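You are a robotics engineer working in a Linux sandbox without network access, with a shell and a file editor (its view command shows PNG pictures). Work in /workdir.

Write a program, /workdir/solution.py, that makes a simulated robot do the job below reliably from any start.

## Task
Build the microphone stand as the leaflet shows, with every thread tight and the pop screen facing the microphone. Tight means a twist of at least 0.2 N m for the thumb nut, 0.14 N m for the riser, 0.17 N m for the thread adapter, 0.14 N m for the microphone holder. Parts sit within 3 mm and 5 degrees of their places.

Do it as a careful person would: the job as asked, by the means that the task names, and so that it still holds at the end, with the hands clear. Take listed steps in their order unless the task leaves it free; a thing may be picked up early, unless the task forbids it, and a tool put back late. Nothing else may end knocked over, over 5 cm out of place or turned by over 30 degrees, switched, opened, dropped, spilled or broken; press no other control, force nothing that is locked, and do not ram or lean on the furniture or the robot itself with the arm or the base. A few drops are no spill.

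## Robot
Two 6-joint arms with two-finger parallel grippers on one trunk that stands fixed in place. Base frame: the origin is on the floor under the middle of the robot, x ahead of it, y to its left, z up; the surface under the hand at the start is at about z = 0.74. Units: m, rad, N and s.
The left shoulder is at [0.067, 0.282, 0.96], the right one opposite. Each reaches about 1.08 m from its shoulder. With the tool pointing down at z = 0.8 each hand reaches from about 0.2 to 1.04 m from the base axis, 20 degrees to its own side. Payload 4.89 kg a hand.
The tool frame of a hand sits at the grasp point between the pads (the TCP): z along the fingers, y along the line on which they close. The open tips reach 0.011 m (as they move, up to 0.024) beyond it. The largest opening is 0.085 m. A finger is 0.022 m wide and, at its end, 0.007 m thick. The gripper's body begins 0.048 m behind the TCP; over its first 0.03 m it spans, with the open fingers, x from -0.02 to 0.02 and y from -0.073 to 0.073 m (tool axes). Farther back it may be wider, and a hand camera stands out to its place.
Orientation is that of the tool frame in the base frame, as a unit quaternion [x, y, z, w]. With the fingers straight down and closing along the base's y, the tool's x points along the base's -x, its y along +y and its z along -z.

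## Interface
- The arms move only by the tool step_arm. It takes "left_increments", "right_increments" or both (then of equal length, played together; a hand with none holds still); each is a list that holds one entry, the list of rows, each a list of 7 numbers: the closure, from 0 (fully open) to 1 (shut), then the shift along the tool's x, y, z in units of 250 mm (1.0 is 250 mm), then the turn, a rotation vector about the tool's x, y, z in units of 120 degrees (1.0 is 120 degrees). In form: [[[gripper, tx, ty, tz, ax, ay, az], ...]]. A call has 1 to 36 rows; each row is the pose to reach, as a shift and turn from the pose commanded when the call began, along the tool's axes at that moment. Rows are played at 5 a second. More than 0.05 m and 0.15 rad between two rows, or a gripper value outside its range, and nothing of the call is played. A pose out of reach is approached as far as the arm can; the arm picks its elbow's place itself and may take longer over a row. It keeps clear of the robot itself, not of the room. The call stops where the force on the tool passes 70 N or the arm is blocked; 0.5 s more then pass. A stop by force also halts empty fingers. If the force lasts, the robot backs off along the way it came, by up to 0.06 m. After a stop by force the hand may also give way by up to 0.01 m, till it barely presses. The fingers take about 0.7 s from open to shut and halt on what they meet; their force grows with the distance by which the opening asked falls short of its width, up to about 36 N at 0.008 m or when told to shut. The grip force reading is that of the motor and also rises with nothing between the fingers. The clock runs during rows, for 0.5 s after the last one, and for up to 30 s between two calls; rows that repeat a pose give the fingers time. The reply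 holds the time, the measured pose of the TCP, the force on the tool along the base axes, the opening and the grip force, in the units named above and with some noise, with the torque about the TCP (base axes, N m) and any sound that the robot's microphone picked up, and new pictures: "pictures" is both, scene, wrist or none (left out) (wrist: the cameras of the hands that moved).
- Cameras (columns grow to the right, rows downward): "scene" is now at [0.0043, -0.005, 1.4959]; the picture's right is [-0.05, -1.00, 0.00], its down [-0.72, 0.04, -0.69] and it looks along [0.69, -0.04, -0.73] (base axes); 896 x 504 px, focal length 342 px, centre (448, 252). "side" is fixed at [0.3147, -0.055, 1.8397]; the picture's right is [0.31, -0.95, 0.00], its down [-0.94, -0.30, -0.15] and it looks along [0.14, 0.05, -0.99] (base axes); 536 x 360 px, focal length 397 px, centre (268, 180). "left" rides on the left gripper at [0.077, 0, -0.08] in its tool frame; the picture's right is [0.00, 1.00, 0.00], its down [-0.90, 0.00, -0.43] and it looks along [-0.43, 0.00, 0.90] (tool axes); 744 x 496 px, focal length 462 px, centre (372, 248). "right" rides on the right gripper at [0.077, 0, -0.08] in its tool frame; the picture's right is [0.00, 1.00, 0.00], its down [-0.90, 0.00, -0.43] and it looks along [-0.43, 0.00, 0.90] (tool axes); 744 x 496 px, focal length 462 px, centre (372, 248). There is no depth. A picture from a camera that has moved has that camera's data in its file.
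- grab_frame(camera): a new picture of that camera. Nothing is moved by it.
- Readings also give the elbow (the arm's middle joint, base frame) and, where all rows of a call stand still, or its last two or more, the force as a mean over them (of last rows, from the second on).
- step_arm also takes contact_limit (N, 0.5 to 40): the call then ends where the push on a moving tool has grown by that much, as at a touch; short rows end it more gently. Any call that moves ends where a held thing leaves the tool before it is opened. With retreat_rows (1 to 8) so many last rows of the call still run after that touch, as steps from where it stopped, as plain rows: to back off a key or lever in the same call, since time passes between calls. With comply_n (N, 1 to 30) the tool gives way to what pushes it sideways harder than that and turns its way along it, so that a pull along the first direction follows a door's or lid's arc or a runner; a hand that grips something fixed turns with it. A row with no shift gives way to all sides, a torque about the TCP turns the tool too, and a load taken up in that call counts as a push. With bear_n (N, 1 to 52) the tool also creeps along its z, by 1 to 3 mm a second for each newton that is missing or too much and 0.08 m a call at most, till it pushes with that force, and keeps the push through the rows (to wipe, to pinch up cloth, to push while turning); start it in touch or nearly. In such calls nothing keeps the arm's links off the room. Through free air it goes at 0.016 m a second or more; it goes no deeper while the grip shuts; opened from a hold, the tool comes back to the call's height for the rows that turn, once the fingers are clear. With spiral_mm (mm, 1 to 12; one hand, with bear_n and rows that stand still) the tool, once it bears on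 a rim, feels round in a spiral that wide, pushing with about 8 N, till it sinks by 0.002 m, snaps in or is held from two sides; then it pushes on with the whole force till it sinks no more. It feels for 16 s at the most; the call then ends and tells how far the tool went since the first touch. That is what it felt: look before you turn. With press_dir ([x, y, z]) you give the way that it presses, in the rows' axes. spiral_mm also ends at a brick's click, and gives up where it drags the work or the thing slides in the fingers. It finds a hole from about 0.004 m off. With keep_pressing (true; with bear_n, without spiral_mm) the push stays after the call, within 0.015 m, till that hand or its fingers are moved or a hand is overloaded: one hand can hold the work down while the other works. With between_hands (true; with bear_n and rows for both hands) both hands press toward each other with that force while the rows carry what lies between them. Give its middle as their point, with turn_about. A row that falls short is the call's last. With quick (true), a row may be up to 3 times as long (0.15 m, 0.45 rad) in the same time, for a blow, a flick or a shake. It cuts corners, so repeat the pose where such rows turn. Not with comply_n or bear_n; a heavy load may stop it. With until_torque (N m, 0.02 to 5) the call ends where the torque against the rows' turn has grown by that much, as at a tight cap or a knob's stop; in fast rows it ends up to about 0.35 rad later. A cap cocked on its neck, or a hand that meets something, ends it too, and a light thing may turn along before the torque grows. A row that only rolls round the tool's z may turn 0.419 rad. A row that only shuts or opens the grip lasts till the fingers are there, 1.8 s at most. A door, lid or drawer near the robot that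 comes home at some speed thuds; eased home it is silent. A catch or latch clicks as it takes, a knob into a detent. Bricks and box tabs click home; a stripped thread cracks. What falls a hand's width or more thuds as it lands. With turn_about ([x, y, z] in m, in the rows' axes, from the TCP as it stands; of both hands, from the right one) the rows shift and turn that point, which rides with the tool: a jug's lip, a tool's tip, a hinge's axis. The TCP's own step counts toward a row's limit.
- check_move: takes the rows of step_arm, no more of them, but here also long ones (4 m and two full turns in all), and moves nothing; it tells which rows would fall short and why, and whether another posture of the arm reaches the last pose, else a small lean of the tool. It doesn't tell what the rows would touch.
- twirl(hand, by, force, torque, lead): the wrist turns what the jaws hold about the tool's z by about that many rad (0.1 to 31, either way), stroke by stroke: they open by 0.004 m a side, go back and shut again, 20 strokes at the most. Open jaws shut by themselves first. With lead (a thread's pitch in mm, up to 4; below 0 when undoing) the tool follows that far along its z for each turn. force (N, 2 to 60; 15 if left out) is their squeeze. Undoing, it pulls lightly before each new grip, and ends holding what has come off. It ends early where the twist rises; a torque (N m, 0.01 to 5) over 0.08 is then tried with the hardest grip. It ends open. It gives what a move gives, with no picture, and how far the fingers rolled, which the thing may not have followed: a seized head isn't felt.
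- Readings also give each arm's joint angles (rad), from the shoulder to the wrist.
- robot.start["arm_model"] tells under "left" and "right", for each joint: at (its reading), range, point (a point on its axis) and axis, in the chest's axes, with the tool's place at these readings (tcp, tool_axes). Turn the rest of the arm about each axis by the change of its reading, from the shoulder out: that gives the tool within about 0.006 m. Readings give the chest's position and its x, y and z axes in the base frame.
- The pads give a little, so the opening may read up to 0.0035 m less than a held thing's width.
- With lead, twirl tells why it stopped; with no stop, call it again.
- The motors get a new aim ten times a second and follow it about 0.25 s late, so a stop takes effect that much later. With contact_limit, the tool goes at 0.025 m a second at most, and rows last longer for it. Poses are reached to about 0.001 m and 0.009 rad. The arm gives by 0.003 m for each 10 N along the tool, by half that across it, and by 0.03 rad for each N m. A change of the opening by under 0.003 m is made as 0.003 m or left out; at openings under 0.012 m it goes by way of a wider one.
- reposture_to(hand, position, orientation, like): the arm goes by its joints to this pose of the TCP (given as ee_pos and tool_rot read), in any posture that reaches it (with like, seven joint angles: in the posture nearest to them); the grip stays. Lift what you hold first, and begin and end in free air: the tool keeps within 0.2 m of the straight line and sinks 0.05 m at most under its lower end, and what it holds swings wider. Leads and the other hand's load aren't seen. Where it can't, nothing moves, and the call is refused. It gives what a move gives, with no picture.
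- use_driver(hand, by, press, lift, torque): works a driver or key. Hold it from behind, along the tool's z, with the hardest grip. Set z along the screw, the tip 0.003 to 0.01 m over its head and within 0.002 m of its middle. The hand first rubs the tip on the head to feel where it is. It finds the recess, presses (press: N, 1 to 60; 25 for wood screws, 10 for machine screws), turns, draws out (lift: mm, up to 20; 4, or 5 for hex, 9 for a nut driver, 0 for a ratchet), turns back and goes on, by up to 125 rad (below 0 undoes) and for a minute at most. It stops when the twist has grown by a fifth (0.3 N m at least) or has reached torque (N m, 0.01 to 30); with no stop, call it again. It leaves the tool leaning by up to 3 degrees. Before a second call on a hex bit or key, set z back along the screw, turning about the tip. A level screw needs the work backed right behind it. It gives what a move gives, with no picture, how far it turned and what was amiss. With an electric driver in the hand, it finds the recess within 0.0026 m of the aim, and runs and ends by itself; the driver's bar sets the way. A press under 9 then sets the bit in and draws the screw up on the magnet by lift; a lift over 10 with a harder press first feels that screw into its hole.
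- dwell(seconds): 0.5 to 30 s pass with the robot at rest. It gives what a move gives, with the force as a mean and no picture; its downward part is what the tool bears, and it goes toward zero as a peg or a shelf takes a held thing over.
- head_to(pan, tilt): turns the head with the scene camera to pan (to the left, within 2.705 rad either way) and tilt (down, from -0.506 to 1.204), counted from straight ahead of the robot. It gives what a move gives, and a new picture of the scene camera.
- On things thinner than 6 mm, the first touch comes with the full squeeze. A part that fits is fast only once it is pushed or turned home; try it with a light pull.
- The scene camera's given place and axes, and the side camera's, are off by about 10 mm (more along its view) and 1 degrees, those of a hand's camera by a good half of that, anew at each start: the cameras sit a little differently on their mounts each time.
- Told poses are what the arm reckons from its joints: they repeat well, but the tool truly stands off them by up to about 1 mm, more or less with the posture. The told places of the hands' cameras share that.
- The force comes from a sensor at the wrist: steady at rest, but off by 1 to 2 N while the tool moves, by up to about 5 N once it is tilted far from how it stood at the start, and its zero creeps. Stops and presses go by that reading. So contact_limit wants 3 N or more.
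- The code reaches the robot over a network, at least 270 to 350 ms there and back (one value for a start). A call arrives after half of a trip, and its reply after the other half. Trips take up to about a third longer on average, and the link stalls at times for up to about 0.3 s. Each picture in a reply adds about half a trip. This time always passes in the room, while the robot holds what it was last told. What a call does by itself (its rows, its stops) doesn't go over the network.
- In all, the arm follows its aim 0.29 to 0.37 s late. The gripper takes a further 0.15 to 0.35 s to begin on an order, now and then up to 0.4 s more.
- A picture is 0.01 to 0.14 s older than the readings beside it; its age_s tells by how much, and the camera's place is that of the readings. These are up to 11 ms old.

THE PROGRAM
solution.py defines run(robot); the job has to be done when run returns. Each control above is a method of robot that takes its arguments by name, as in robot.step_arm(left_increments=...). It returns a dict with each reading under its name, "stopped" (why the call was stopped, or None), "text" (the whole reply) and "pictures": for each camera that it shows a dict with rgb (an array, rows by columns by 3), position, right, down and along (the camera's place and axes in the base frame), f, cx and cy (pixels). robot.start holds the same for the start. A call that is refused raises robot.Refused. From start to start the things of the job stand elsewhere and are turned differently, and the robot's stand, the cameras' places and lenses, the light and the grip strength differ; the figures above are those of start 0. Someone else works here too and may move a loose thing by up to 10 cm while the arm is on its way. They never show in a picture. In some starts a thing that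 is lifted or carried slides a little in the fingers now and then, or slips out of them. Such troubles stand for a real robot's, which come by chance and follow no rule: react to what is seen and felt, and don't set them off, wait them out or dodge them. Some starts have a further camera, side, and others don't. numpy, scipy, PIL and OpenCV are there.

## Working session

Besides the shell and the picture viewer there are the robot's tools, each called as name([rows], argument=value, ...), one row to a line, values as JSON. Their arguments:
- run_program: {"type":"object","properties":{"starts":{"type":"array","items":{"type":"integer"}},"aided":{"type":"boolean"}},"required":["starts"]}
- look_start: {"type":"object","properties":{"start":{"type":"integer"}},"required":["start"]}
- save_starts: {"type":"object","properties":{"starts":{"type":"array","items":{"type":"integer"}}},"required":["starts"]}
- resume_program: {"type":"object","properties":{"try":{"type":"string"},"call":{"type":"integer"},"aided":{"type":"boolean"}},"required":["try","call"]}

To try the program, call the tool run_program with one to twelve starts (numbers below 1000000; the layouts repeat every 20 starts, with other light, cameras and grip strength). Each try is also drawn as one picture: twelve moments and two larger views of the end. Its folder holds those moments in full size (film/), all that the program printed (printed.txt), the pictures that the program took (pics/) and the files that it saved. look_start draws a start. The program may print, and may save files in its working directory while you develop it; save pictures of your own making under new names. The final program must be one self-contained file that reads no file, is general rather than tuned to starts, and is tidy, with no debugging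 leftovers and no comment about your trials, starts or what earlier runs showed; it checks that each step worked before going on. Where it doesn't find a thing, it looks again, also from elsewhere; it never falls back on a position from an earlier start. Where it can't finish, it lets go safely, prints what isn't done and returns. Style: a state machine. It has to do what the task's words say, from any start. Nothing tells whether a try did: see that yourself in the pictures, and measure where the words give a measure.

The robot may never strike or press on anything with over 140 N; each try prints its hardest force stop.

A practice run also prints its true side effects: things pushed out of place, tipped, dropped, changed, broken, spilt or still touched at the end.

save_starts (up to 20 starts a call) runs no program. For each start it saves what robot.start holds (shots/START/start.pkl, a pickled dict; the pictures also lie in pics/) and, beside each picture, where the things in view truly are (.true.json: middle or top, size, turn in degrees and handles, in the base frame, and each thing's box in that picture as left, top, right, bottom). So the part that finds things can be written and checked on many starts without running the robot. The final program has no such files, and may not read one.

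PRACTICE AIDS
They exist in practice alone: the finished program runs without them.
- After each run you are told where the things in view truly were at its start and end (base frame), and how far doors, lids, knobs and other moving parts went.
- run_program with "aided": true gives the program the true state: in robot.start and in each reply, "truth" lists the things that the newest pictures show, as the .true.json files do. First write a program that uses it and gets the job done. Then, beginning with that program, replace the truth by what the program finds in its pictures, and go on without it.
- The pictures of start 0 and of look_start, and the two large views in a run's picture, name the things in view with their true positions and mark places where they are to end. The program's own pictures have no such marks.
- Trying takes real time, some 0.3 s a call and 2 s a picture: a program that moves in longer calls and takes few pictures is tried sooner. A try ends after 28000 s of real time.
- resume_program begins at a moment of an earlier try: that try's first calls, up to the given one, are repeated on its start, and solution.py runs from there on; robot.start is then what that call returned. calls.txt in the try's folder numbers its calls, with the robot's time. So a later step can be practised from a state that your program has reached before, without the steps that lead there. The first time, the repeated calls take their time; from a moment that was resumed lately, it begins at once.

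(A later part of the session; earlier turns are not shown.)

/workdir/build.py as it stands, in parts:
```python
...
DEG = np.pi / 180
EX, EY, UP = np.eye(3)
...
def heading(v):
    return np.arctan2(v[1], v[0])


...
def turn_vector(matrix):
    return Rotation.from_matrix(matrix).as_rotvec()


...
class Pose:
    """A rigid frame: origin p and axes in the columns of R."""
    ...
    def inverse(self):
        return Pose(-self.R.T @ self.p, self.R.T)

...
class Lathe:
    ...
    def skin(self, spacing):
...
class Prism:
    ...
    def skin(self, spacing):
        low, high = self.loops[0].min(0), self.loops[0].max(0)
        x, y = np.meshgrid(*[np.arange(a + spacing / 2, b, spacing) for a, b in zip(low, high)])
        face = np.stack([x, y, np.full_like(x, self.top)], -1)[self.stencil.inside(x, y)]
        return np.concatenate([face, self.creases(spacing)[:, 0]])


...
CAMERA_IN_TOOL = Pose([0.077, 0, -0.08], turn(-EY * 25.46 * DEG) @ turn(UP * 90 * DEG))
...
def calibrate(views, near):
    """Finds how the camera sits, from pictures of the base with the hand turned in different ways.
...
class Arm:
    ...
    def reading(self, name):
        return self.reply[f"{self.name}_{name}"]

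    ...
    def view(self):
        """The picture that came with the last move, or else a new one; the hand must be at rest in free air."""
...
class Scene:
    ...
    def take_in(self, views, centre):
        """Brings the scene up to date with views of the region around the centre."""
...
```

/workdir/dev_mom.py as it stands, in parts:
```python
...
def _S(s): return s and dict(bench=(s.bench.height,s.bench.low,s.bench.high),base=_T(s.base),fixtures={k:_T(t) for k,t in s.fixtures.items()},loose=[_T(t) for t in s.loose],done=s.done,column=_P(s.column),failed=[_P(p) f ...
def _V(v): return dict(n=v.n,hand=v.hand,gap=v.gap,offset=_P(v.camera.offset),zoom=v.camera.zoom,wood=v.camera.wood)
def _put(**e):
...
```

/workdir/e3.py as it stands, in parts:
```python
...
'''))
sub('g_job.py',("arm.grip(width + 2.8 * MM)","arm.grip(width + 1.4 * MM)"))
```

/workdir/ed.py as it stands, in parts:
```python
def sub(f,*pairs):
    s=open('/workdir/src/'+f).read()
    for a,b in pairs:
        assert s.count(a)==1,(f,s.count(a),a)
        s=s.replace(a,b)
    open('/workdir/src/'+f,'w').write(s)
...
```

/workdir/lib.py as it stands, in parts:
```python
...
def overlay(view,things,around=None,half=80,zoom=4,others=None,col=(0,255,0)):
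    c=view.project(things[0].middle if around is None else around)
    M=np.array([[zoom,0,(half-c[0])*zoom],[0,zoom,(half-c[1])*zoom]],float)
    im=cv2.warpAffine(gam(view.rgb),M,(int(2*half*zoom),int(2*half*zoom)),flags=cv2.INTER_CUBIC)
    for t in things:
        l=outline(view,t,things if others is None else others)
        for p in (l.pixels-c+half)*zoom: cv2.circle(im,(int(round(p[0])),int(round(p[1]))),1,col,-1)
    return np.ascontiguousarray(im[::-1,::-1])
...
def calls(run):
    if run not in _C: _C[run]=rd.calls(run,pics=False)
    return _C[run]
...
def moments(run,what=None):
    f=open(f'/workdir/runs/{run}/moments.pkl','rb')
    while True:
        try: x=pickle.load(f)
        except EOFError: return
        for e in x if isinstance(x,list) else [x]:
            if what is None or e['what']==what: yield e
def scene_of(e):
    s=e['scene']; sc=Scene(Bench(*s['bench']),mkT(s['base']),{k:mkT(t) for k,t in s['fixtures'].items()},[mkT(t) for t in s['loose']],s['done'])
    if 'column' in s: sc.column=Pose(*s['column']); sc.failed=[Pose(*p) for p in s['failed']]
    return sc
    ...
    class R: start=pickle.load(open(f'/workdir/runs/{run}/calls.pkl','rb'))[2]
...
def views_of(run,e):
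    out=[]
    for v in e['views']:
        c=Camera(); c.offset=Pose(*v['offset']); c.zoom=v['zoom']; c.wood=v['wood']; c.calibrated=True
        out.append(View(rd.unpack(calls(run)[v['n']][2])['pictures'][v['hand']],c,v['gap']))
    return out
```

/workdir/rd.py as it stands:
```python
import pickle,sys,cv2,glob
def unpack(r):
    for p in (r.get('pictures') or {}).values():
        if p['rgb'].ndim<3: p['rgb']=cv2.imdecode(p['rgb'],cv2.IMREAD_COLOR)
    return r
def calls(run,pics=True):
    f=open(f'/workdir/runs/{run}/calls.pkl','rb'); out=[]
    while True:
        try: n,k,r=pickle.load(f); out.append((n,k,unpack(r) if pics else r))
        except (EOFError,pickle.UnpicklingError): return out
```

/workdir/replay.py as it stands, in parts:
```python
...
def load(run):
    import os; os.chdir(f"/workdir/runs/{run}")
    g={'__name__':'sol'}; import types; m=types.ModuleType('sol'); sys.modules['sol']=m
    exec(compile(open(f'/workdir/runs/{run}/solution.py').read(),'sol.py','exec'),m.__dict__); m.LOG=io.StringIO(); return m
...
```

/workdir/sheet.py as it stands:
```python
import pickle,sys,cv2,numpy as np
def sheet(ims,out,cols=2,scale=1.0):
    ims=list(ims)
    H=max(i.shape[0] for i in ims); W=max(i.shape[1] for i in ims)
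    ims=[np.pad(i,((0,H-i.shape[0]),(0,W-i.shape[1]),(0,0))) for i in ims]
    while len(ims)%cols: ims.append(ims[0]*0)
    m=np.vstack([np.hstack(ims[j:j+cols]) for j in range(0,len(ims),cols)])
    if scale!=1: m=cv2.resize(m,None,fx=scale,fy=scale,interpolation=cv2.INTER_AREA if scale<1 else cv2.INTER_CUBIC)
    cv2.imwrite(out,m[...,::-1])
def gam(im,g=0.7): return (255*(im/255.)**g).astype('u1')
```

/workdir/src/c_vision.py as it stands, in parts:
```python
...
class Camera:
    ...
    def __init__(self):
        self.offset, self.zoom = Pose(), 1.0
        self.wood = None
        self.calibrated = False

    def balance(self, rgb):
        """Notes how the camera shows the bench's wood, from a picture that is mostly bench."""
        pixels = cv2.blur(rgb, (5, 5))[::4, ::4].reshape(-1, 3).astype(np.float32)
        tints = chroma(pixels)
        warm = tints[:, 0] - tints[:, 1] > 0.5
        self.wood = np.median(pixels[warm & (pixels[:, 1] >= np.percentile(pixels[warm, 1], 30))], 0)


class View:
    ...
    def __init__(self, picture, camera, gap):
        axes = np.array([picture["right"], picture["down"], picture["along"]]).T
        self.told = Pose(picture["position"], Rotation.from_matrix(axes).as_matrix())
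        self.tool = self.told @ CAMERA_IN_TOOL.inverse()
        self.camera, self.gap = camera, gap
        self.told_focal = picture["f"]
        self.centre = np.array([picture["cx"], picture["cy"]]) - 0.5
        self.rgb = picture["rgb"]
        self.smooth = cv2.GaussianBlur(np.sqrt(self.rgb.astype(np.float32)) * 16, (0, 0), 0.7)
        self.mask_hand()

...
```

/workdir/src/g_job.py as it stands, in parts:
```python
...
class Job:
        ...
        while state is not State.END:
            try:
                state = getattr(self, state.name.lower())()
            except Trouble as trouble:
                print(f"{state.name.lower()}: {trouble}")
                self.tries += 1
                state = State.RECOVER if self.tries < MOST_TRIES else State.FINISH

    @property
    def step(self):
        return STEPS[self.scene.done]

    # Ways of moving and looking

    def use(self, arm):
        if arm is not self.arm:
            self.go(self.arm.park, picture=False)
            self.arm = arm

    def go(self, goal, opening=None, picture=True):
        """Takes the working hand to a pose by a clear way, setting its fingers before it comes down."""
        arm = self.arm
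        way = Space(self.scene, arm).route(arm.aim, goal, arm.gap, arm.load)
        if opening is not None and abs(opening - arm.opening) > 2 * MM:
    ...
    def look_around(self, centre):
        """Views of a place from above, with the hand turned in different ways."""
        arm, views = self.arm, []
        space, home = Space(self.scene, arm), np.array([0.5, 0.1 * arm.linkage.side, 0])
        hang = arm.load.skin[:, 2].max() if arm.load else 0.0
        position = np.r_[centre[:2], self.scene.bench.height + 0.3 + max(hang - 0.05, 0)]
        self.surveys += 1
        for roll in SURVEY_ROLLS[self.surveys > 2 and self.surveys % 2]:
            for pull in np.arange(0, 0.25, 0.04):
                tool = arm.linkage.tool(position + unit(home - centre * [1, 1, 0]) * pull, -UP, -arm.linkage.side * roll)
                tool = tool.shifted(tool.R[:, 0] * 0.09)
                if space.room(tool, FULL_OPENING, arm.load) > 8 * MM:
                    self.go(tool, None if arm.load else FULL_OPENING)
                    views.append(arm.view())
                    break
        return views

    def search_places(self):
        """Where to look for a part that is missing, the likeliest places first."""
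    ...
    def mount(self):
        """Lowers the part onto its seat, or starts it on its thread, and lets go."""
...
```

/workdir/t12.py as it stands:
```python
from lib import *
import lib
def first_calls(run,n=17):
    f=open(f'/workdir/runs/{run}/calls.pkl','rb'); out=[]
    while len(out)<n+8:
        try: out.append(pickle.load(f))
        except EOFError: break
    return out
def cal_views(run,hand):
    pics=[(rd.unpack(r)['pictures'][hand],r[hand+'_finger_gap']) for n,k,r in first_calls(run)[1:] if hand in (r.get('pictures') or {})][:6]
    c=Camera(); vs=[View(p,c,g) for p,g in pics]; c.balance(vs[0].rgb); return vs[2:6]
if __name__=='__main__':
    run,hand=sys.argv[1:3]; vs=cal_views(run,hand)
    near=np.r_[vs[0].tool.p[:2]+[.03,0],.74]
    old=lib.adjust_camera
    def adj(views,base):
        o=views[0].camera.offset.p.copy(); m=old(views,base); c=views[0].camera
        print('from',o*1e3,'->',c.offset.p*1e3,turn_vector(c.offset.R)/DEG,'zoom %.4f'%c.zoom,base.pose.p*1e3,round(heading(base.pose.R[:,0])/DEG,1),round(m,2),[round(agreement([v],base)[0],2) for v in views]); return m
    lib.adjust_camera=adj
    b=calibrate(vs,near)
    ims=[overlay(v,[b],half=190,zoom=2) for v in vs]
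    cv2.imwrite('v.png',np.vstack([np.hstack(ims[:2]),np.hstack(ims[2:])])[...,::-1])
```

View /workdir/v.png

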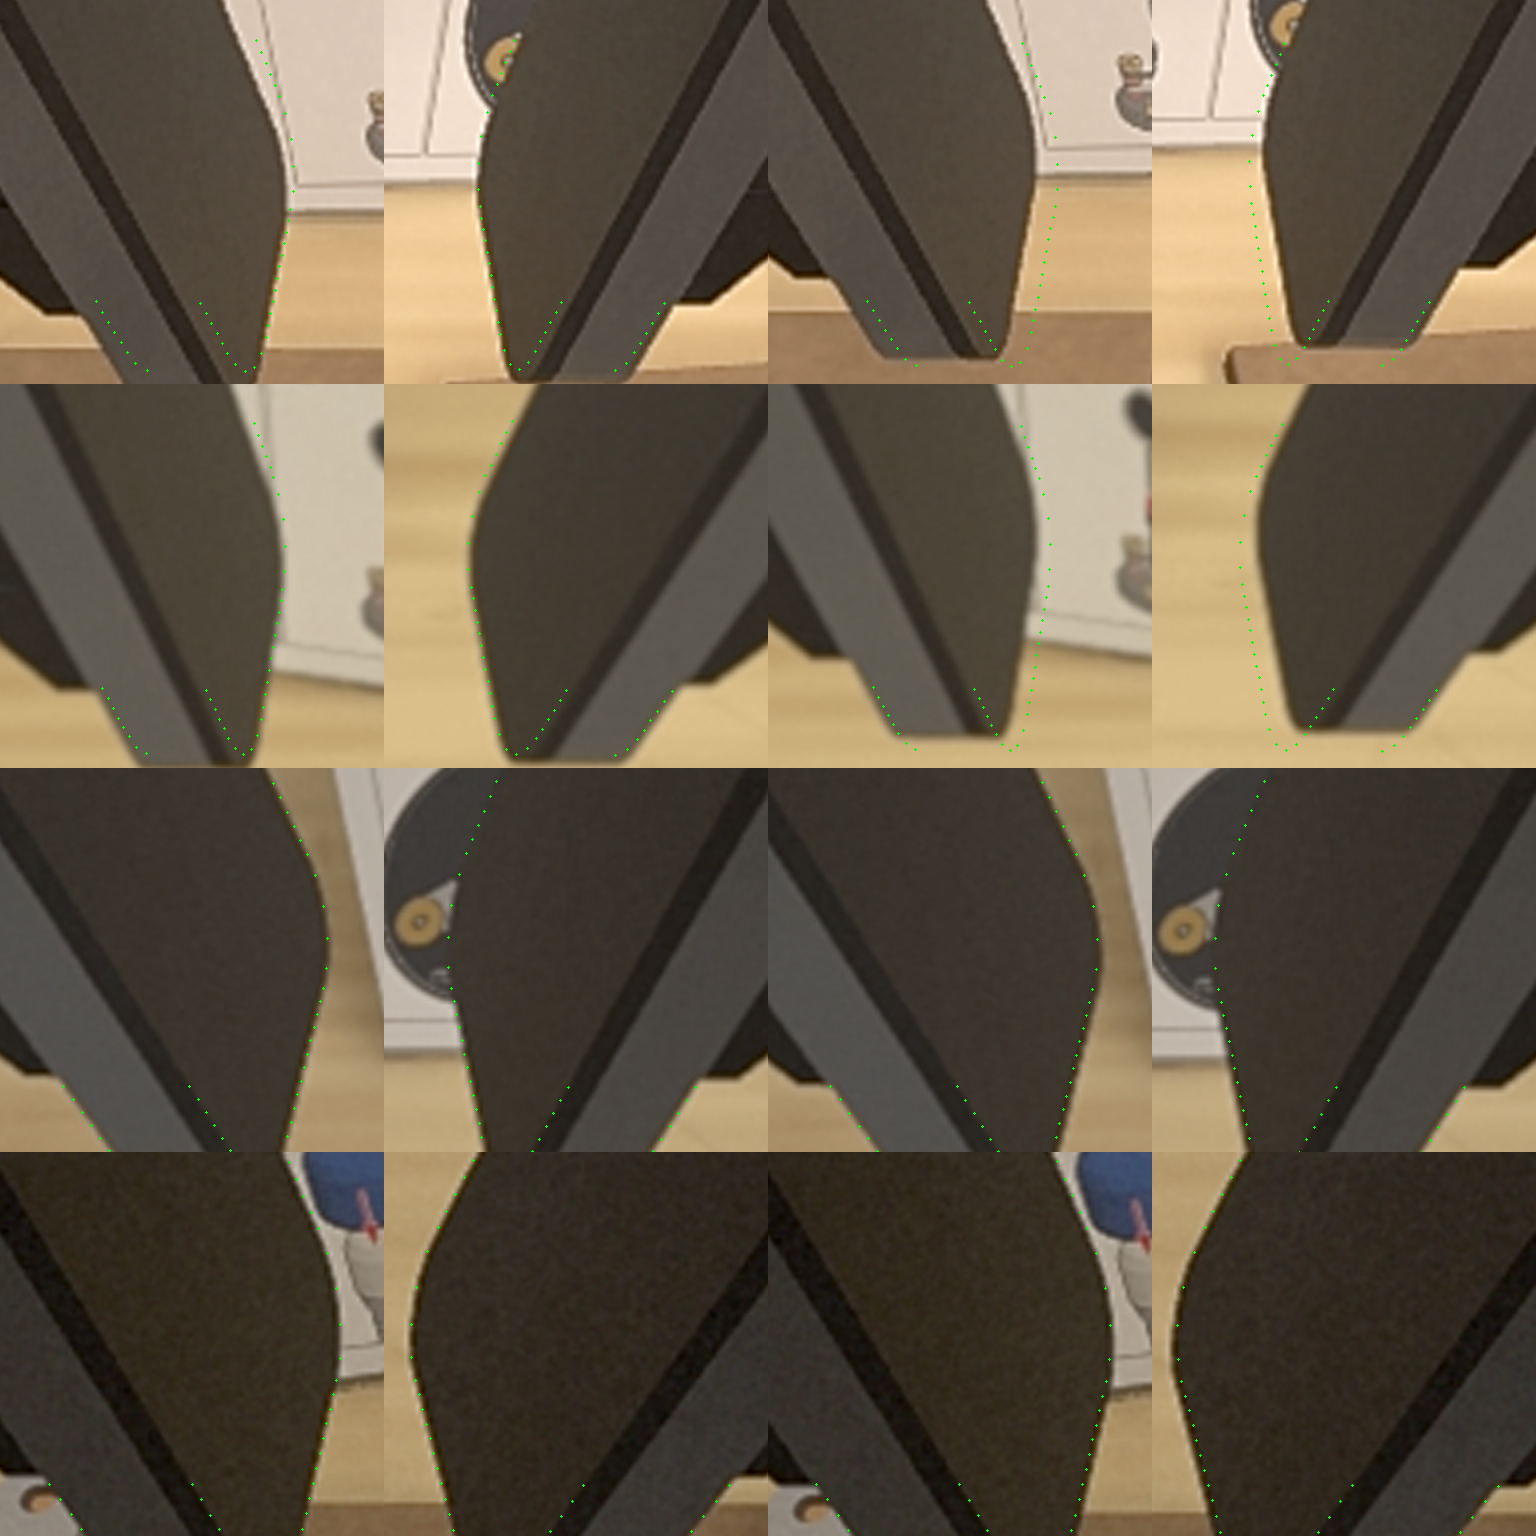

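```bash
cd /workdir && cat > t14.py <<'EOF'
from t12 import *
import os
for run in sorted(glob.glob('runs/016_*')):
    run=os.path.basename(run); cs=first_calls(run)
    for hand in ('left','right'):
        r=[r for n,k,r in cs[1:] if hand in (r.get('pictures') or {})][2]; p=r['pictures'][hand]
        tool=Pose(r[hand+'_ee_pos'],Rotation.from_quat(r[hand+'_tool_rot']).as_matrix())
        cam=Pose(p['position'],np.array([p['right'],p['down'],p['along']]).T); d=(tool@CAMERA_IN_TOOL).inverse()@cam
        print(run,hand,d.p*1e3,turn_vector(Rotation.from_matrix(d.R).as_matrix())/DEG,p['f'],p['cx'],p['cy'],r[hand+'_finger_gap'])
EOF
python3 t14.py
```

```text
016_start21 left [ 0.39  0.43 -0.07] [-0.03  0.02 -0.05] 462.1 372.0 248.0 0.0853
016_start21 right [-0.78  0.25 -0.25] [-0.16  0.07 -0.04] 462.1 372.0 248.0 0.0853
016_start22 left [-0.3   0.08  4.46] [-0.16 -0.01 -0.05] 462.1 372.0 248.0 0.0851
016_start22 right [ 0.23 -0.32  2.66] [ 0.    0.04 -0.01] 462.1 372.0 248.0 0.0851
016_start24 left [ 0.05 -0.17 -0.4 ] [-0.07  0.04  0.  ] 462.1 372.0 248.0 0.0852
016_start24 right [ 0.27  0.62 -0.15] [-0.06 -0.04 -0.07] 462.1 372.0 248.0 0.0852
016_start25 left [-0.41  0.4   0.08] [-0.04  0.06  0.03] 462.1 372.0 248.0 0.0851
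016_start25 right [ 0.09 -0.4  -0.46] [ 0.04 -0.01 -0.01] 462.1 372.0 248.0 0.0851
016_start26 left [ 0.43  0.13 -0.05] [ 0.01  0.03 -0.06] 462.1 372.0 248.0 0.0852
016_start26 right [-0.46  0.5  -0.03] [-0.04  0.   -0.03] 462.1 372.0 248.0 0.0852
016_start27 left [-0.16 -0.25 -0.35] [ 0.09  0.06 -0.04] 462.1 372.0 248.0 0.0852
016_start27 right [ 0.62  0.33 -0.05] [ 0.07  0.05 -0.06] 462.1 372.0 248.0 0.0852
016_start28 left [-0.48  0.6   0.23] [-0.03 -0.12 -0.06] 462.1 372.0 248.0 0.0852
016_start28 right [-0.29 -0.41 -0.53] [-0.08 -0.07 -0.03] 462.1 372.0 248.0 0.0852
016_start29 left [ 0.08  0.58 -0.06] [0.01 0.04 0.1 ] 462.1 372.0 248.0 0.0851
016_start29 right [-0.6  -0.07 -0.14] [-0.03 -0.    0.02] 462.1 372.0 248.0 0.0851
016_start30 left [0.5  0.31 4.47] [-0.01  0.03 -0.03] 462.1 372.0 248.0 0.0853
016_start30 right [-0.41  0.73 -0.1 ] [0.04 0.03 0.03] 462.1 372.0 248.0 0.0853
016_start32 left [ 0.75  0.33 -0.12] [-0.14 -0.05  0.07] 462.1 372.0 248.0 0.0853
016_start32 right [-0.51  0.08 -0.02] [-0.1   0.07  0.05] 462.1 372.0 248.0 0.0853
016_start33 left [-0.15  0.59  0.01] [-0.16 -0.02  0.  ] 462.1 372.0 248.0 0.0852
016_start33 right [-0.1  -0.3  -0.26] [-0.12 -0.06  0.02] 462.1 372.0 248.0 0.0852
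016_start34 left [-0.13  0.58 -0.06] [-0.17 -0.02  0.03] 462.1 372.0 248.0 0.0853
016_start34 right [-0.23 -0.46 -0.44] [-0.14 -0.09  0.05] 462.1 372.0 248.0 0.0853
```

```bash
cd /workdir && cat > t15.py <<'EOF'
from lib import *
for run,hand in (('016_start30','left'),('016_start30','right'),('016_start27','right'),('016_start22','right')):
    f=open(f'runs/{run}/calls.pkl','rb'); rows=[]
    while True:
        try: n,k,r=pickle.load(f)
        except EOFError: break
        if hand in (r.get('pictures') or {}):
            p=r['pictures'][hand]
            tool=Pose(r[hand+'_ee_pos'],Rotation.from_quat(r[hand+'_tool_rot']).as_matrix())
            cam=Pose(p['position'],Rotation.from_matrix(np.array([p['right'],p['down'],p['along']]).T).as_matrix()); t2=cam@CAMERA_IN_TOOL.inverse()
            rows.append((t2.R,t2.p-tool.p,turn_vector(t2.R@tool.R.T),r['t']))
            if n=='start':
                am=r['arm_model'][hand]; print('start',t2.p*1e3,np.array(r[hand+'_ee_pos'])*1e3,(np.array(am['tcp'])@np.array(r['chest axes'])+r['chest position'])*1e3,p['position'],r[hand+'_tool_rot'])
    A=np.concatenate([np.c_[np.eye(3),R@CAMERA_IN_TOOL.z] for R,*_ in rows]); b=np.concatenate([d for _,d,*_ in rows])
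    x=np.linalg.lstsq(A,b,rcond=None)[0]; res=(b-A@x).reshape(-1,3)
    print(run,hand,len(rows),x*1e3,'res',res.std(0)*1e3,'rot',np.mean([r[2] for r in rows],0)*1e3,np.std([r[2] for r in rows],0)*1e3)
    print(res[::max(1,len(res)//8)].T*1e3)
EOF
python3 t15.py
```

```text
start [ 530.03  188.48 1038.63] [ 528.   188.2 1042.5] [ 528.   188.2 1042.5] [0.45 0.19 1.12] [0.0, 1.0, 0.0, 0.0]
016_start30 left 66 [0.09 0.54 0.59 4.78] res [0.16 0.18 0.15] rot [1.06 0.1  0.45] [0.87 0.77 0.78]
[[-0.12 -0.08 -0.04  0.12  0.18  0.07  0.13  0.15  0.18]
 [-0.26 -0.02  0.14 -0.17  0.25 -0.15  0.16  0.04 -0.12]
 [-0.15  0.22 -0.13 -0.19 -0.02  0.06  0.16  0.1  -0.01]]
start [ 610.33 -227.74 1045.23] [ 609.8 -227.3 1044.8] [ 609.7 -227.2 1044.8] [ 0.53 -0.23  1.13] [-0.001, 1.0, 0.0, 0.0]
016_start30 right 10 [ 0.44 -0.41  0.5   0.05] res [0.1  0.15 0.11] rot [ 1.17  0.08 -0.04] [0.57 0.59 0.9 ]
[[ 0.07  0.03 -0.06  0.09  0.01 -0.08  0.17  0.03 -0.22 -0.04]
 [-0.02  0.2   0.    0.03 -0.04  0.13 -0.36  0.15  0.06 -0.14]
 [-0.02  0.04 -0.14 -0.1   0.21  0.12  0.05 -0.08  0.07 -0.14]]
start [ 582.83 -243.23 1030.44] [ 582.4 -243.8 1030.1] [ 582.5 -243.9 1030.1] [ 0.51 -0.24  1.11] [0.0, 1.0, 0.0, 0.0]
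016_start27 right 40 [0.14 0.7  0.49 0.15] res [0.14 0.18 0.17] rot [1.48 1.23 0.78] [0.76 0.89 0.85]
[[ 0.22  0.04  0.11 -0.16  0.09  0.2  -0.11  0.12]
 [-0.13  0.09 -0.51 -0.02 -0.13 -0.07 -0.01 -0.2 ]
 [-0.02 -0.01  0.11  0.26  0.05 -0.1  -0.23  0.08]]
start [ 531.54 -180.51 1011.54] [ 530.7 -180.8 1013.9] [ 530.6 -180.7 1014. ] [ 0.45 -0.18  1.09] [0.0, 1.0, 0.0, 0.0]
016_start22 right 10 [-0.51  0.17  0.62  3.46] res [0.11 0.17 0.11] rot [-0.3  -0.69  0.59] [0.7  0.86 0.63]
[[-0.14  0.01 -0.2  -0.13  0.17  0.03  0.05  0.12  0.07 -0.  ]
 [ 0.12  0.03  0.03  0.15 -0.05  0.08 -0.08 -0.34 -0.2   0.26]
 [ 0.15  0.1   0.19 -0.04 -0.04 -0.18 -0.01 -0.15 -0.04  0.02]]
```

```bash
cd /workdir && cp -r src src_v3 && python3 - <<'EOF'
from ed import *
sub('c_vision.py',
('''        self.offset, self.zoom = Pose(), 1.0
        self.wood = None
''','''        self.mount = CAMERA_IN_TOOL  # its told place on the tool
        self.offset, self.zoom = Pose(), 1.0
        self.wood = None
'''),
('''    def balance(self, rgb):''','''    def find_mount(self, views, positions):
        """Finds how far along its view the camera is told to sit, from the tool's positions read with the views."""
        rows = np.concatenate([np.c_[np.eye(3), view.told.z] for view in views])
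        misses = np.ravel([view.tool.p for view in views]) - np.ravel(positions)
        self.mount = self.mount @ Pose(UP * np.linalg.lstsq(rows, misses, rcond=None)[0][3])

    def balance(self, rgb):'''),
('''        self.tool = self.told @ CAMERA_IN_TOOL.inverse()
''',''),
('''    @property
    def pose(self):
        return self.told @ self.camera.offset
''','''    @property
    def tool(self):
        return self.told @ self.camera.mount.inverse()

    @property
    def pose(self):
        return self.told @ self.camera.offset
'''))
sub('g_job.py',
('''        arm, views = self.arm, []
        side, twist''','''        arm, views, positions = self.arm, [], []
        side, twist'''),
('''            views.append(arm.view())
        base = calibrate(views, near)
''','''            views.append(arm.view())
            positions.append(arm.reading("ee_pos"))
        arm.camera.find_mount(views, positions)
        base = calibrate(views, near)
'''))
EOF
sed -i 's/offset=_P(v.camera.offset),/offset=_P(v.camera.offset),mount=_P(v.camera.mount) if hasattr(v.camera,"mount") else None,/' dev_mom.py
sed -i "s/c.calibrated=True/c.calibrated=True; c.mount=Pose(*v['mount']) if v.get('mount') else c.mount/" lib.py
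cat > t16.py <<'EOF'
from t12 import *
for run in sys.argv[1:]:
  for hand in ('left','right'):
    vs=cal_views(run,hand); pos=[r[hand+'_ee_pos'] for n,k,r in first_calls(run)[1:] if hand in (r.get('pictures') or {})][2:6]
    near=np.r_[vs[0].tool.p[:2]+[.03,0],.74]; c=vs[0].camera; c.find_mount(vs,pos); b=calibrate(vs,near)
    print(run,hand,(CAMERA_IN_TOOL.inverse()@c.mount).p[2:]*1e3,b.pose.p*1e3,round(heading(b.pose.R[:,0])/DEG,1),round(b.match,2),c.offset.p*1e3,'%.4f'%c.zoom,flush=True)
EOF
export OMP_NUM_THREADS=1; python3 t16.py 016_start{22,30,21,24,25,26} > a.txt & python3 t16.py 016_start{27,28,29,32,33,34} > b.txt; wait; cat a.txt b.txt; sed -n 180,262p runs/016_start34/log.txt | cut -c1-230
```

```text
016_start22 left [4.58] [635.14 -29.02 740.1 ] 96.9 0.91 [ -5.08   2.9  -18.23] 0.9993
016_start22 right [3.35] [634.45 -28.56 739.77] 96.8 0.87 [  5.49   2.6  -16.79] 0.9980
016_start30 left [4.79] [561.   -34.33 740.57] 124.3 0.92 [ -0.6   -0.11 -18.54] 0.9998
016_start30 right [0.2] [561.21 -35.08 740.81] 124.5 0.83 [-3.05 -1.03  6.85] 0.9989
016_start21 left [-0.11] [708.96 -34.57 740.11] -162.0 0.89 [-5.35 -1.44 -0.66] 0.9991
016_start21 right [0.42] [708.73 -35.02 740.36] -162.1 0.89 [ 3.38  1.95 -4.15] 0.9996
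016_start24 left [0.31] [644.93 -23.3  740.33] 104.7 0.87 [ 0.66  0.4  -6.35] 0.9988
016_start24 right [0.5] [646.14 -23.65 740.37] 104.8 0.89 [ 6.43  1.52 -6.54] 0.9996
016_start25 left [0.59] [572.93  -4.22 740.54] -9.6 0.91 [2.56 4.71 1.72] 1.0008
016_start25 right [0.02] [572.45  -4.26 740.65] -9.6 0.91 [ 5.07 -4.01 -6.36] 0.9992
016_start26 left [0.13] [656.54 -32.37 739.61] -101.3 0.88 [ 1.34 -4.18 -1.33] 0.9977
016_start26 right [0.11] [657.45 -33.5  740.53] -101.3 0.91 [-9.55  4.77 -2.04] 0.9998
016_start27 left [0.17] [570.78 -49.07 739.97] -18.9 0.8 [ 5.03 -0.72 -2.15] 0.9975
016_start27 right [0.26] [571.4  -48.34 740.51] -18.9 0.92 [-0.72 -3.42 -2.53] 0.9990
016_start28 left [0.43] [500.48  10.05 741.26] 90.4 0.89 [0.99 1.44 2.7 ] 0.9991
016_start28 right [0.51] [499.23  10.26 740.95] 90.4 0.88 [-7.08 -5.47  0.07] 0.9989
016_start29 left [0.37] [720.47 -31.19 740.31] 16.6 0.93 [-0.11  3.11 -1.37] 1.0006
016_start29 right [0.26] [720.4  -31.57 740.85] 16.7 0.92 [ 3.   0.3 17.4] 0.9989
016_start32 left [0.05] [562.4  -32.56 740.21] 115.3 0.86 [-2.18 -6.08 -2.2 ] 0.9983
016_start32 right [0.33] [562.49 -33.78 740.55] 115.2 0.86 [1.37 5.61 8.94] 0.9981
016_start33 left [0.25] [711.17  15.39 740.19] 98.0 0.82 [-2.64  3.07  6.51] 0.9977
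016_start33 right [0.24] [710.92  15.7  740.66] 98.1 0.89 [ 3.78  0.89 -6.22] 0.9999
016_start34 left [0.02] [523.61 -35.75 739.59] -82.7 0.87 [-1.   -5.14 -6.67] 0.9992
016_start34 right [0.35] [522.08 -35.99 740.44] -82.9 0.82 [ 2.18 -4.46  2.68] 0.9981
#163 t878 PICK l 12:nut 
   plan nut:50@0.542,0.368/79 cost 1.1 lean 0 roll 1.8 open 41 tip 9.8 -> 0.60,0.31 tilt 0
   loose True [-0.9 -0.7  0.6] 3.38 m 0.72 of 0.79 tone 0.97
   grip 19.0 25.9 37.0 [0.2 0.2 0.6] [ 0.  -0.5 -0.8]
   feel False [ 0.1 -0.3 -0. ] [ 0.5 -0.6 -1.5] gap 26
#169 t897 SET_DOWN l 12:nut 
   note #170 stopped in row 12 (left hand): the held thing left the tool; the commanded pose is now the measured one
!! #170 TROUBLE in set_down: the nut has slipped out of the fingers
#170 t900 RECOVER l 12:nut try 2
#172 t905 SEARCH l 12:nut try 2
   survey 0.57,0.34 3 new nut:30@0.559,0.288/80 | gone nut:36@0.571,0.337/90 | missing {}
#177 t925 PICK l 12:nut try 3
   plan nut:30@0.559,0.288/80 cost 0.6 lean 10 roll -1.5 open 41 tip 3.1 -> 0.60,0.31 tilt 0
   loose True [-0.8  0.8  0.5] 1.96 m 0.7 of 0.8 tone 1.0
   grip 19.0 26.6 36.7 [-0.   0.3  0.4] [ 0.  -1.  -0.7]
   feel False [ 0.4 -0.2 -0.3] [-0.4 -0.2 -2.1] gap 27
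#183 t952 SET_DOWN l 12:nut try 3
   load [-1.7 -0.   0.6] tilt [ 0.  0. -0.] m 0.52  at [ 3.5 -0.  26.6] 
   feel False [0.4 0.1 0.1] [-0.7  0.1 -1.6] gap 27
   feel True [ 0.  -0.4  3.2] [ 0.2 -0.1 -0.3] gap 27
#188 t968 SEARCH l 12:nut try 3
   survey 0.60,0.31 3 new nut:5@0.598,0.307/84 | gone nut:S0@0.599,0.307/90 | missing {}
#193 t988 PICK l 12:nut try 4
   plan nut:5@0.598,0.307/84 cost 0.4 lean 5 roll 0.6 open 41 tip 6.5 -> 0.60,0.31 tilt 0
   loose True [-0.6  0.2 -0.1] 1.8 m 0.82 of 0.84 tone 0.96
   grip 19.0 26.6 37.5 [-0.5  0.1 -0.1] [ 0.  -0.3 -0.7]
   feel False [ 0.7  0.1 -0.4] [-0.2 -0.1 -2.3] gap 27
#199 t1012 SET_DOWN l 12:nut try 4
   load [-0.  -0.   0.1] tilt [-0.  0.  0.] m 0.74  at [-0.5 -0.  30.5] 
   feel False [ 0.  -0.5 -0.3] [-0.4 -0.5 -1.2] gap 27
   feel False [ 0.5 -0.4  0.1] [ 0.  -0.7 -1.4] gap 27
#204 t1026 SEARCH l 12:nut try 4
   survey 0.60,0.31 3 new nut:5@0.599,0.306/83 | gone nut:S0@0.598,0.307/90 | missing {}
#209 t1044 PICK l 12:nut try 5
   plan nut:5@0.599,0.306/83 cost 0.4 lean 5 roll 1.1 open 41 tip 6.5 -> 0.60,0.31 tilt 0
   loose False [0. 0. 0.] 0.0 m 0.0 of 0.83 tone 0.0
!! #212 TROUBLE in pick: the nut isn't where it was seen
#212 t1059 RECOVER l 12:nut try 6
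#213 t1063 SEARCH l 12:nut try 6
   survey 0.60,0.31 3 new nut:5@0.583,0.234/87 | gone  | missing {}
#219 t1084 PICK l 12:nut try 7
   plan nut:5@0.583,0.234/87 cost 0.4 lean 5 roll -0.5 open 41 tip 6.5 -> 0.60,0.15 tilt 0
   loose True [-0.9  0.1 -0.4] 1.56 m 0.74 of 0.87 tone 0.96
   grip 19.0 26.6 37.1 [ 0.2 -0.5  0.7] [ 0.3 -0.7  1.8]
   feel False [ 0.4 -0.5  0.2] [-0.1 -1.2 -1.8] gap 27
#225 t1108 SET_DOWN l 12:nut try 7
   load [ 0.  -0.1  0.1] tilt [-0.  0.  0.] m 0.77  at [-0.  -0.1 31.3] 
   feel False [-0.4  0.5 -0. ] [-0.2 -1.1 -1. ] gap 27
   feel False [-0.5  0.4  0.2] [-0.2 -0.6 -1.1] gap 27
#230 t1122 SEARCH l 12:nut try 7
   base True  [ 1.  -0.7 -0.6] -0.05 m 0.9
   survey 0.60,0.15 3 new nut:5@0.603,0.154/83 | gone nut:S0@0.603,0.154/90 | missing {}
#235 t1140 PICK l 12:nut try 8
   plan nut:5@0.603,0.154/83 cost 0.4 lean 5 roll 0.8 open 41 tip 6.5 -> 0.60,0.15 tilt 0
   loose True [-0.7 -0.  -0.2] 2.06 m 0.81 of 0.83 tone 0.93
   grip 19.0 26.3 36.8 [ 0.8 -0.   0.2] [-0.6 -0.6 -1.1]
   feel False [ 0.5 -0.5 -0. ] [-0.6 -0.8 -2.3] gap 26
#241 t1165 SET_DOWN l 12:nut try 8
   load [ 0.8 -0.1  0.2] tilt [ 0.  0. -0.] m 0.75  at [ 1.4 -0.1 30.8] 
   feel False [-0.5 -0.2 -0.8] [-0.5 -0.4 -1.4] gap 26
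   feel False [-0.3 -0.2  0.3] [ 0.2 -1.1 -1.2] gap 26
#246 t1179 SEARCH l 12:nut try 8
   base True  [-0.1  0.3  0.1] -0.11 m 0.89
   survey 0.60,0.15 3 new nut:4@0.602,0.154/85 | gone nut:S0@0.603,0.154/90 | missing {}
#251 t1199 PICK l 12:nut try 9
   plan nut:4@0.602,0.154/85 cost 0.4 lean 4 roll 0.5 open 41 tip 6.5 -> 0.60,0.15 tilt 0
   loose True [-0.5 -0.  -0.1] 1.1 m 0.79 of 0.85 tone 0.95
   grip 19.0 26.3 37.0 [-0. -0. -0.] [ 0.4 -1.  -1.5]
   feel False [-0.4 -0.2 -0.5] [ 0.   0.2 -2.8] gap 26
#257 t1224 SET_DOWN l 12:nut try 9
   load [-0.1 -0.1  0.1] tilt [-0.  0.  0.] m 0.76  at [-0.1 -0.1 30.6] 
   feel False [-0.2  0.   1. ] [ 1.  -0.8 -1.2] gap 26
   feel False [-0.3 -0.2  0.8] [ 0.4 -1.1 -1.8] gap 26
#262 t1238 SEARCH l 12:nut try 9
   base True  [ 0.1 -0.2  0.2] 0.03 m 0.9
   survey 0.60,0.15 3 new nut:3@0.602,0.153/83 | gone nut:S0@0.602,0.154/90 | missing {}
#267 t1256 PICK l 12:nut try 10
   plan nut:3@0.602,0.153/83 cost 0.4 lean 3 roll 0.5 open 41 tip 6.5 -> 0.60,0.15 tilt 0
   loose True [-0.7  0.4 -0.2] 0.43 m 0.76 of 0.83 tone 0.94
   grip 19.0 26.6 37.6 [-0.3  0.6 -0.4] [ 0.2 -1.2 -0.6]
   note #273 stopped in row 10 (left hand): the held thing left the tool; the commanded pose is now the measured one
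!! #273 TROUBLE in pick: the nut has slipped out of the fingers
#273 t1281 RECOVER l 12:nut try 11
```

```bash
cd /workdir && cat t7.py | head -30; cat > t17.py <<'EOF'
from lib import *
import lib
run='016_start34'
e=[e for e in moments(run,'take_in') if e['n']>=233][0]; print(e['n'])
sc=scene_of(e); vs=views_of(run,e); sc.loose=[t for t in sc.loose if t.kind!='nut']
old=lib.merit
def mer(t,k,b):
    m=old(t,k,b); print(t.kind,'S'*t.standing,round(t.pose.tilt/DEG),t.middle*1e3,'low %.1f'%((t.skin[:,2].min()-b.height)*1e3),'m %.2f merit %.2f'%(t.match,m)); return m
lib.merit=mer
sc.take_in(vs,e['centre']); t=[t for t in sc.loose if t.kind=='nut'][0]
e2=[e for e in moments(run,'sight_loose') if e['n']>=236][0]; v2=views_of(run,e2)
ims=[np.vstack([overlay(v,[],around=t.middle,half=h,zoom=200/h),overlay(v,[t],half=h,zoom=200/h)]) for v,h in zip(vs+v2,(25,25,25,80))]
cv2.imwrite('v.png',np.hstack(ims)[...,::-1])
EOF
python3 t17.py
```

```text
from lib import *
run='014_start3'
D=lambda t:f'{t.kind}:{"S"*bool(t.standing)}{t.pose.tilt/DEG:.0f}@{t.middle*1e3}/{t.match*100:.0f}'
oi=identify
def identify(evidence,kinds,spot,known,bench):
    r=oi(evidence,kinds,spot,known,bench); print('  spot',spot*1e3,kinds[0],'->',r and D(r))
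    if norm(spot[:2]-[.47,.02])<.03:
        gs=guess_at(evidence,kinds,spot); most=max(g for _,g in gs)
        for guess,gain in sorted(gs,key=lambda e:e[0].pose.tilt):
            if gain>.65*most:
                print('     guess',D(guess),round(gain/most,2))
                for t in settle([e.view for e in evidence],guess,known,bench):
                    filled,area=sum(e.fill(t) for e in evidence)
                    print('         ',D(t),filled,area,round(merit(t,known,bench),2),round(slide(evidence,t,np.zeros((1,3)))[1]/most,2))
    return r
import lib; lib.identify=identify
for e in moments(run,'take_in'):
    if e['n'] in (150,180):
        vs=views_of(run,e); sc=scene_of(e); print(e['n'],[D(t) for t in sc.loose if norm(t.middle[:2]-[.47,.02])<.1])
        sc.take_in(vs,e['centre']); print(sc.missing)
235
nut S 0 [603.   154.79 747.68] low 0.0 m 0.64 merit 0.49
nut S 0 [602.49 154.87 756.68] low 9.0 m 0.49 merit 0.54
nut  5 [602.85 154.3  751.38] low 3.0 m 0.83 merit 0.73
adapter S 0 [605.97 153.29 752.73] low 0.0 m 0.44 merit 0.29
adapter S 0 [602.47 154.35 761.73] low 9.0 m 0.46 merit 0.51
adapter  2 [602.87 154.27 759.62] low 6.5 m 0.51 merit 0.51
nut  14 [603.51 154.5  751.66] low 2.2 m 0.80 merit 0.70
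adapter  26 [604.37 154.32 756.69] low 0.6 m 0.49 merit 0.29
nut  52 [604.79 154.47 752.3 ] low -0.0 m 0.67 merit 0.47
adapter  52 [600.41 153.06 758.22] low 2.0 m 0.52 merit 0.32
nut  90 [604.15 157.   755.71] low 2.0 m 0.49 merit 0.29
nut  86 [603.9  157.41 756.31] low 2.5 m 0.50 merit 0.40
nut  90 [601.45 151.57 756.36] low 2.6 m 0.48 merit 0.38
nut  88 [601.54 151.36 757.08] low 3.2 m 0.48 merit 0.38
nut  90 [601.87 155.93 755.86] low 2.1 m 0.50 merit 0.30
nut  96 [601.74 156.55 757.09] low 2.6 m 0.51 merit 0.41
nut  90 [605.35 151.99 755.47] low 1.7 m 0.51 merit 0.31
nut  79 [605.4  151.97 754.51] low 0.5 m 0.60 merit 0.40
adapter  90 [601.74 154.01 751.67] low 0.3 m 0.48 merit 0.28
adapter  88 [602.   153.64 751.79] low -0.0 m 0.48 merit 0.28
adapter  90 [603.03 154.64 754.38] low 3.0 m 0.44 merit 0.34
adapter  81 [603.31 154.63 753.76] low 0.7 m 0.48 merit 0.28
adapter  90 [602.78 155.95 753.26] low 2.0 m 0.44 merit 0.24
adapter  92 [602.76 155.55 752.36] low 0.9 m 0.45 merit 0.25
adapter  90 [603.41 156.08 753.99] low 2.6 m 0.42 merit 0.32
adapter  91 [603.97 155.19 751.99] low 0.6 m 0.45 merit 0.25
nut  132 [600.65 154.51 756.2 ] low 1.3 m 0.62 merit 0.35
adapter  130 [605.31 154.3  754.8 ] low 1.4 m 0.59 merit 0.32
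nut  149 [602.14 152.76 756.72] low 3.3 m 0.61 merit 0.44
adapter  144 [600.72 154.6  754.02] low -0.0 m 0.56 merit 0.29
nut S 180 [602.54 154.51 756.68] low 9.0 m 0.71 merit 0.69
nut  179 [602.73 154.46 755.64] low 7.8 m 0.73 merit 0.66
adapter S 180 [602.63 154.36 752.73] low -0.0 m 0.57 merit 0.35
adapter  177 [603.09 154.65 752.34] low -0.7 m 0.58 merit 0.21
```

View /workdir/v.png

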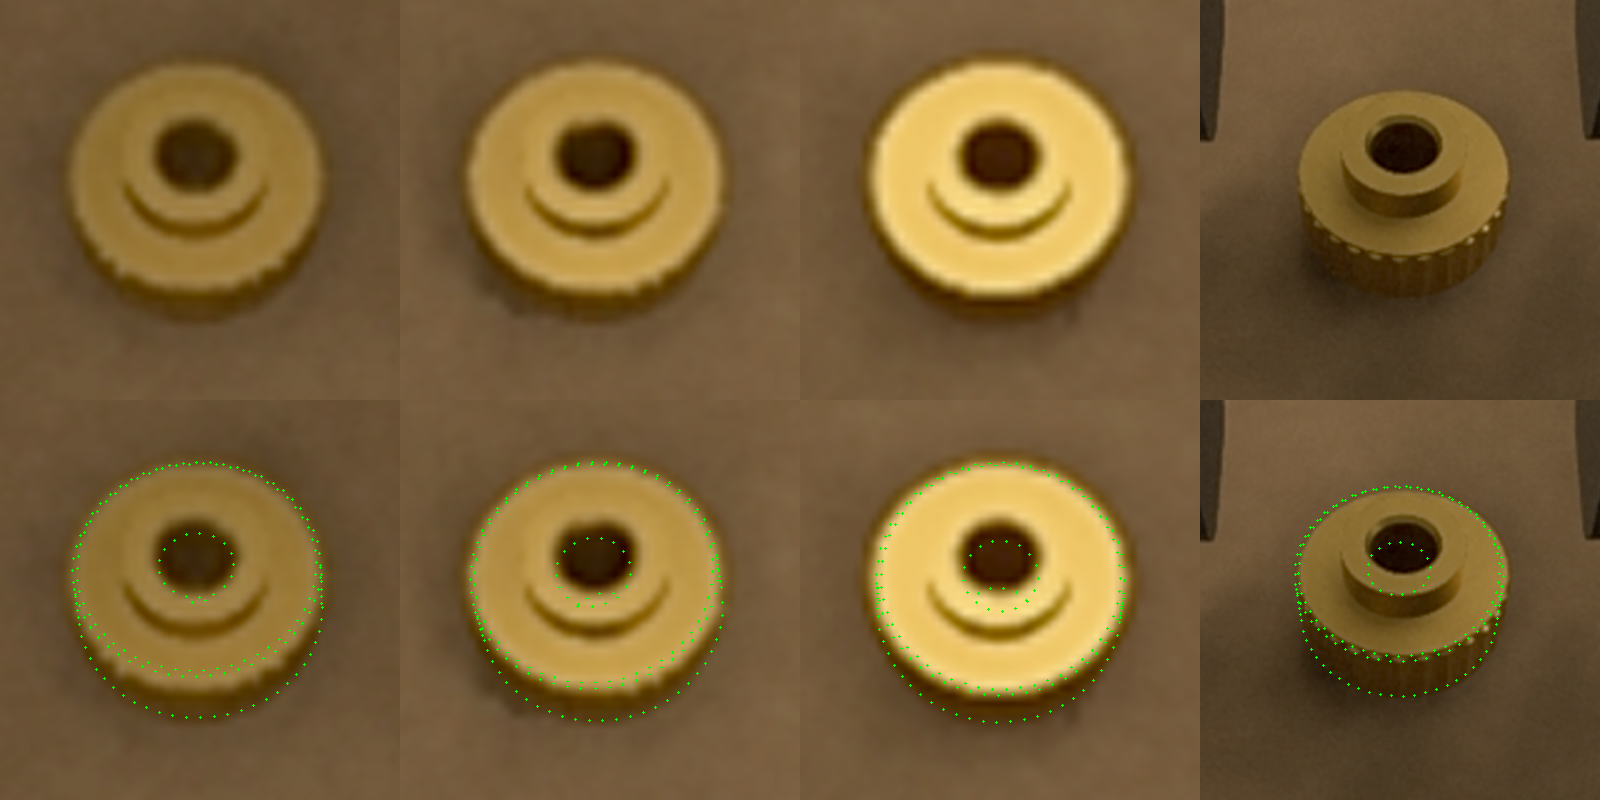

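```bash
cd /workdir && cat > t17.py <<'EOF'
from lib import *
import lib
run='016_start34'
for n in (177,193,235,23):
    e=[e for e in moments(run,'take_in') if e['n']>=n][0]; print(e['n'])
    sc=scene_of(e); vs=views_of(run,e); sc.loose=[t for t in sc.loose if t.kind!='nut']
    print('tray',(sc.fixtures['washer tray'].pose.p[2]-sc.bench.height)*1e3,sc.bench.height)
    def mer(t,k,b,old=merit):
        m=old(t,k,b)
        if t.kind=='nut' and t.match>.66: print('  ',t.kind,'S'*t.standing,round(t.pose.tilt/DEG),t.middle*1e3,'low %.1f'%((t.skin[:,2].min()-b.height)*1e3),'m %.2f merit %.2f'%(t.match,m))
        return m
    lib.merit=mer
    sc.take_in(vs,e['centre']); lib.merit=mer.__defaults__[0]; print([(round(t.pose.tilt/DEG),t.standing) for t in sc.loose if t.kind=='nut'])
    t=max([t for t in sc.loose if t.kind=='nut'],key=lambda t:t.pose.tilt)
    if n in (177,23): cv2.imwrite(f'v{n}.png',np.hstack([np.vstack([overlay(v,[],around=t.middle,half=25,zoom=6),overlay(v,[t],half=25,zoom=6)]) for v in vs])[...,::-1])
cv2.imwrite('v.png',np.hstack([cv2.imread('v23.png'),cv2.imread('v177.png')]))
EOF
python3 t17.py
```

```text
177
tray -1.5954178610910752 0.7401765995515952
   nut  12 [558.97 289.27 756.12] low 6.9 m 0.66 merit 0.66
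   nut  30 [558.95 287.81 756.86] low 6.0 m 0.80 merit 0.80
   nut  150 [558.85 290.08 761.07] low 7.9 m 0.78 merit 0.71
[(30, False)]
193
tray -1.5954178610910752 0.7401765995515952
   nut  5 [598.3  307.19 751.7 ] low 3.3 m 0.84 merit 0.74
   nut  7 [598.45 307.48 751.67] low 3.0 m 0.83 merit 0.73
   nut  50 [599.01 308.82 752.68] low 0.6 m 0.67 merit 0.47
   nut S 180 [598.08 307.15 756.68] low 9.0 m 0.72 merit 0.70
   nut  179 [598.11 307.28 755.94] low 8.0 m 0.74 merit 0.67
[(5, False)]
235
tray -1.667963648074089 0.7401765995515952
   nut  5 [602.85 154.3  751.38] low 3.0 m 0.83 merit 0.73
   nut  14 [603.51 154.5  751.66] low 2.2 m 0.80 merit 0.70
   nut  52 [604.79 154.47 752.3 ] low -0.0 m 0.67 merit 0.47
   nut S 180 [602.54 154.51 756.68] low 9.0 m 0.71 merit 0.69
   nut  179 [602.73 154.46 755.64] low 7.8 m 0.73 merit 0.66
[(5, False)]
23
tray 0.6933949569762898 0.7401765995515952
   nut S 0 [484.81 302.49 756.68] low 9.0 m 0.82 merit 0.87
   nut  4 [485.1  302.72 756.21] low 8.0 m 0.82 merit 0.82
   nut S 0 [418.78 296.21 756.68] low 9.0 m 0.81 merit 0.86
   nut  5 [419.03 296.57 756.04] low 7.7 m 0.83 merit 0.83
   nut  49 [542.45 367.97 749.67] low -2.3 m 0.79 merit 0.79
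   nut  50 [542.41 367.85 749.66] low -2.5 m 0.79 merit 0.79
[(0, True), (0, True), (50, False)]
```

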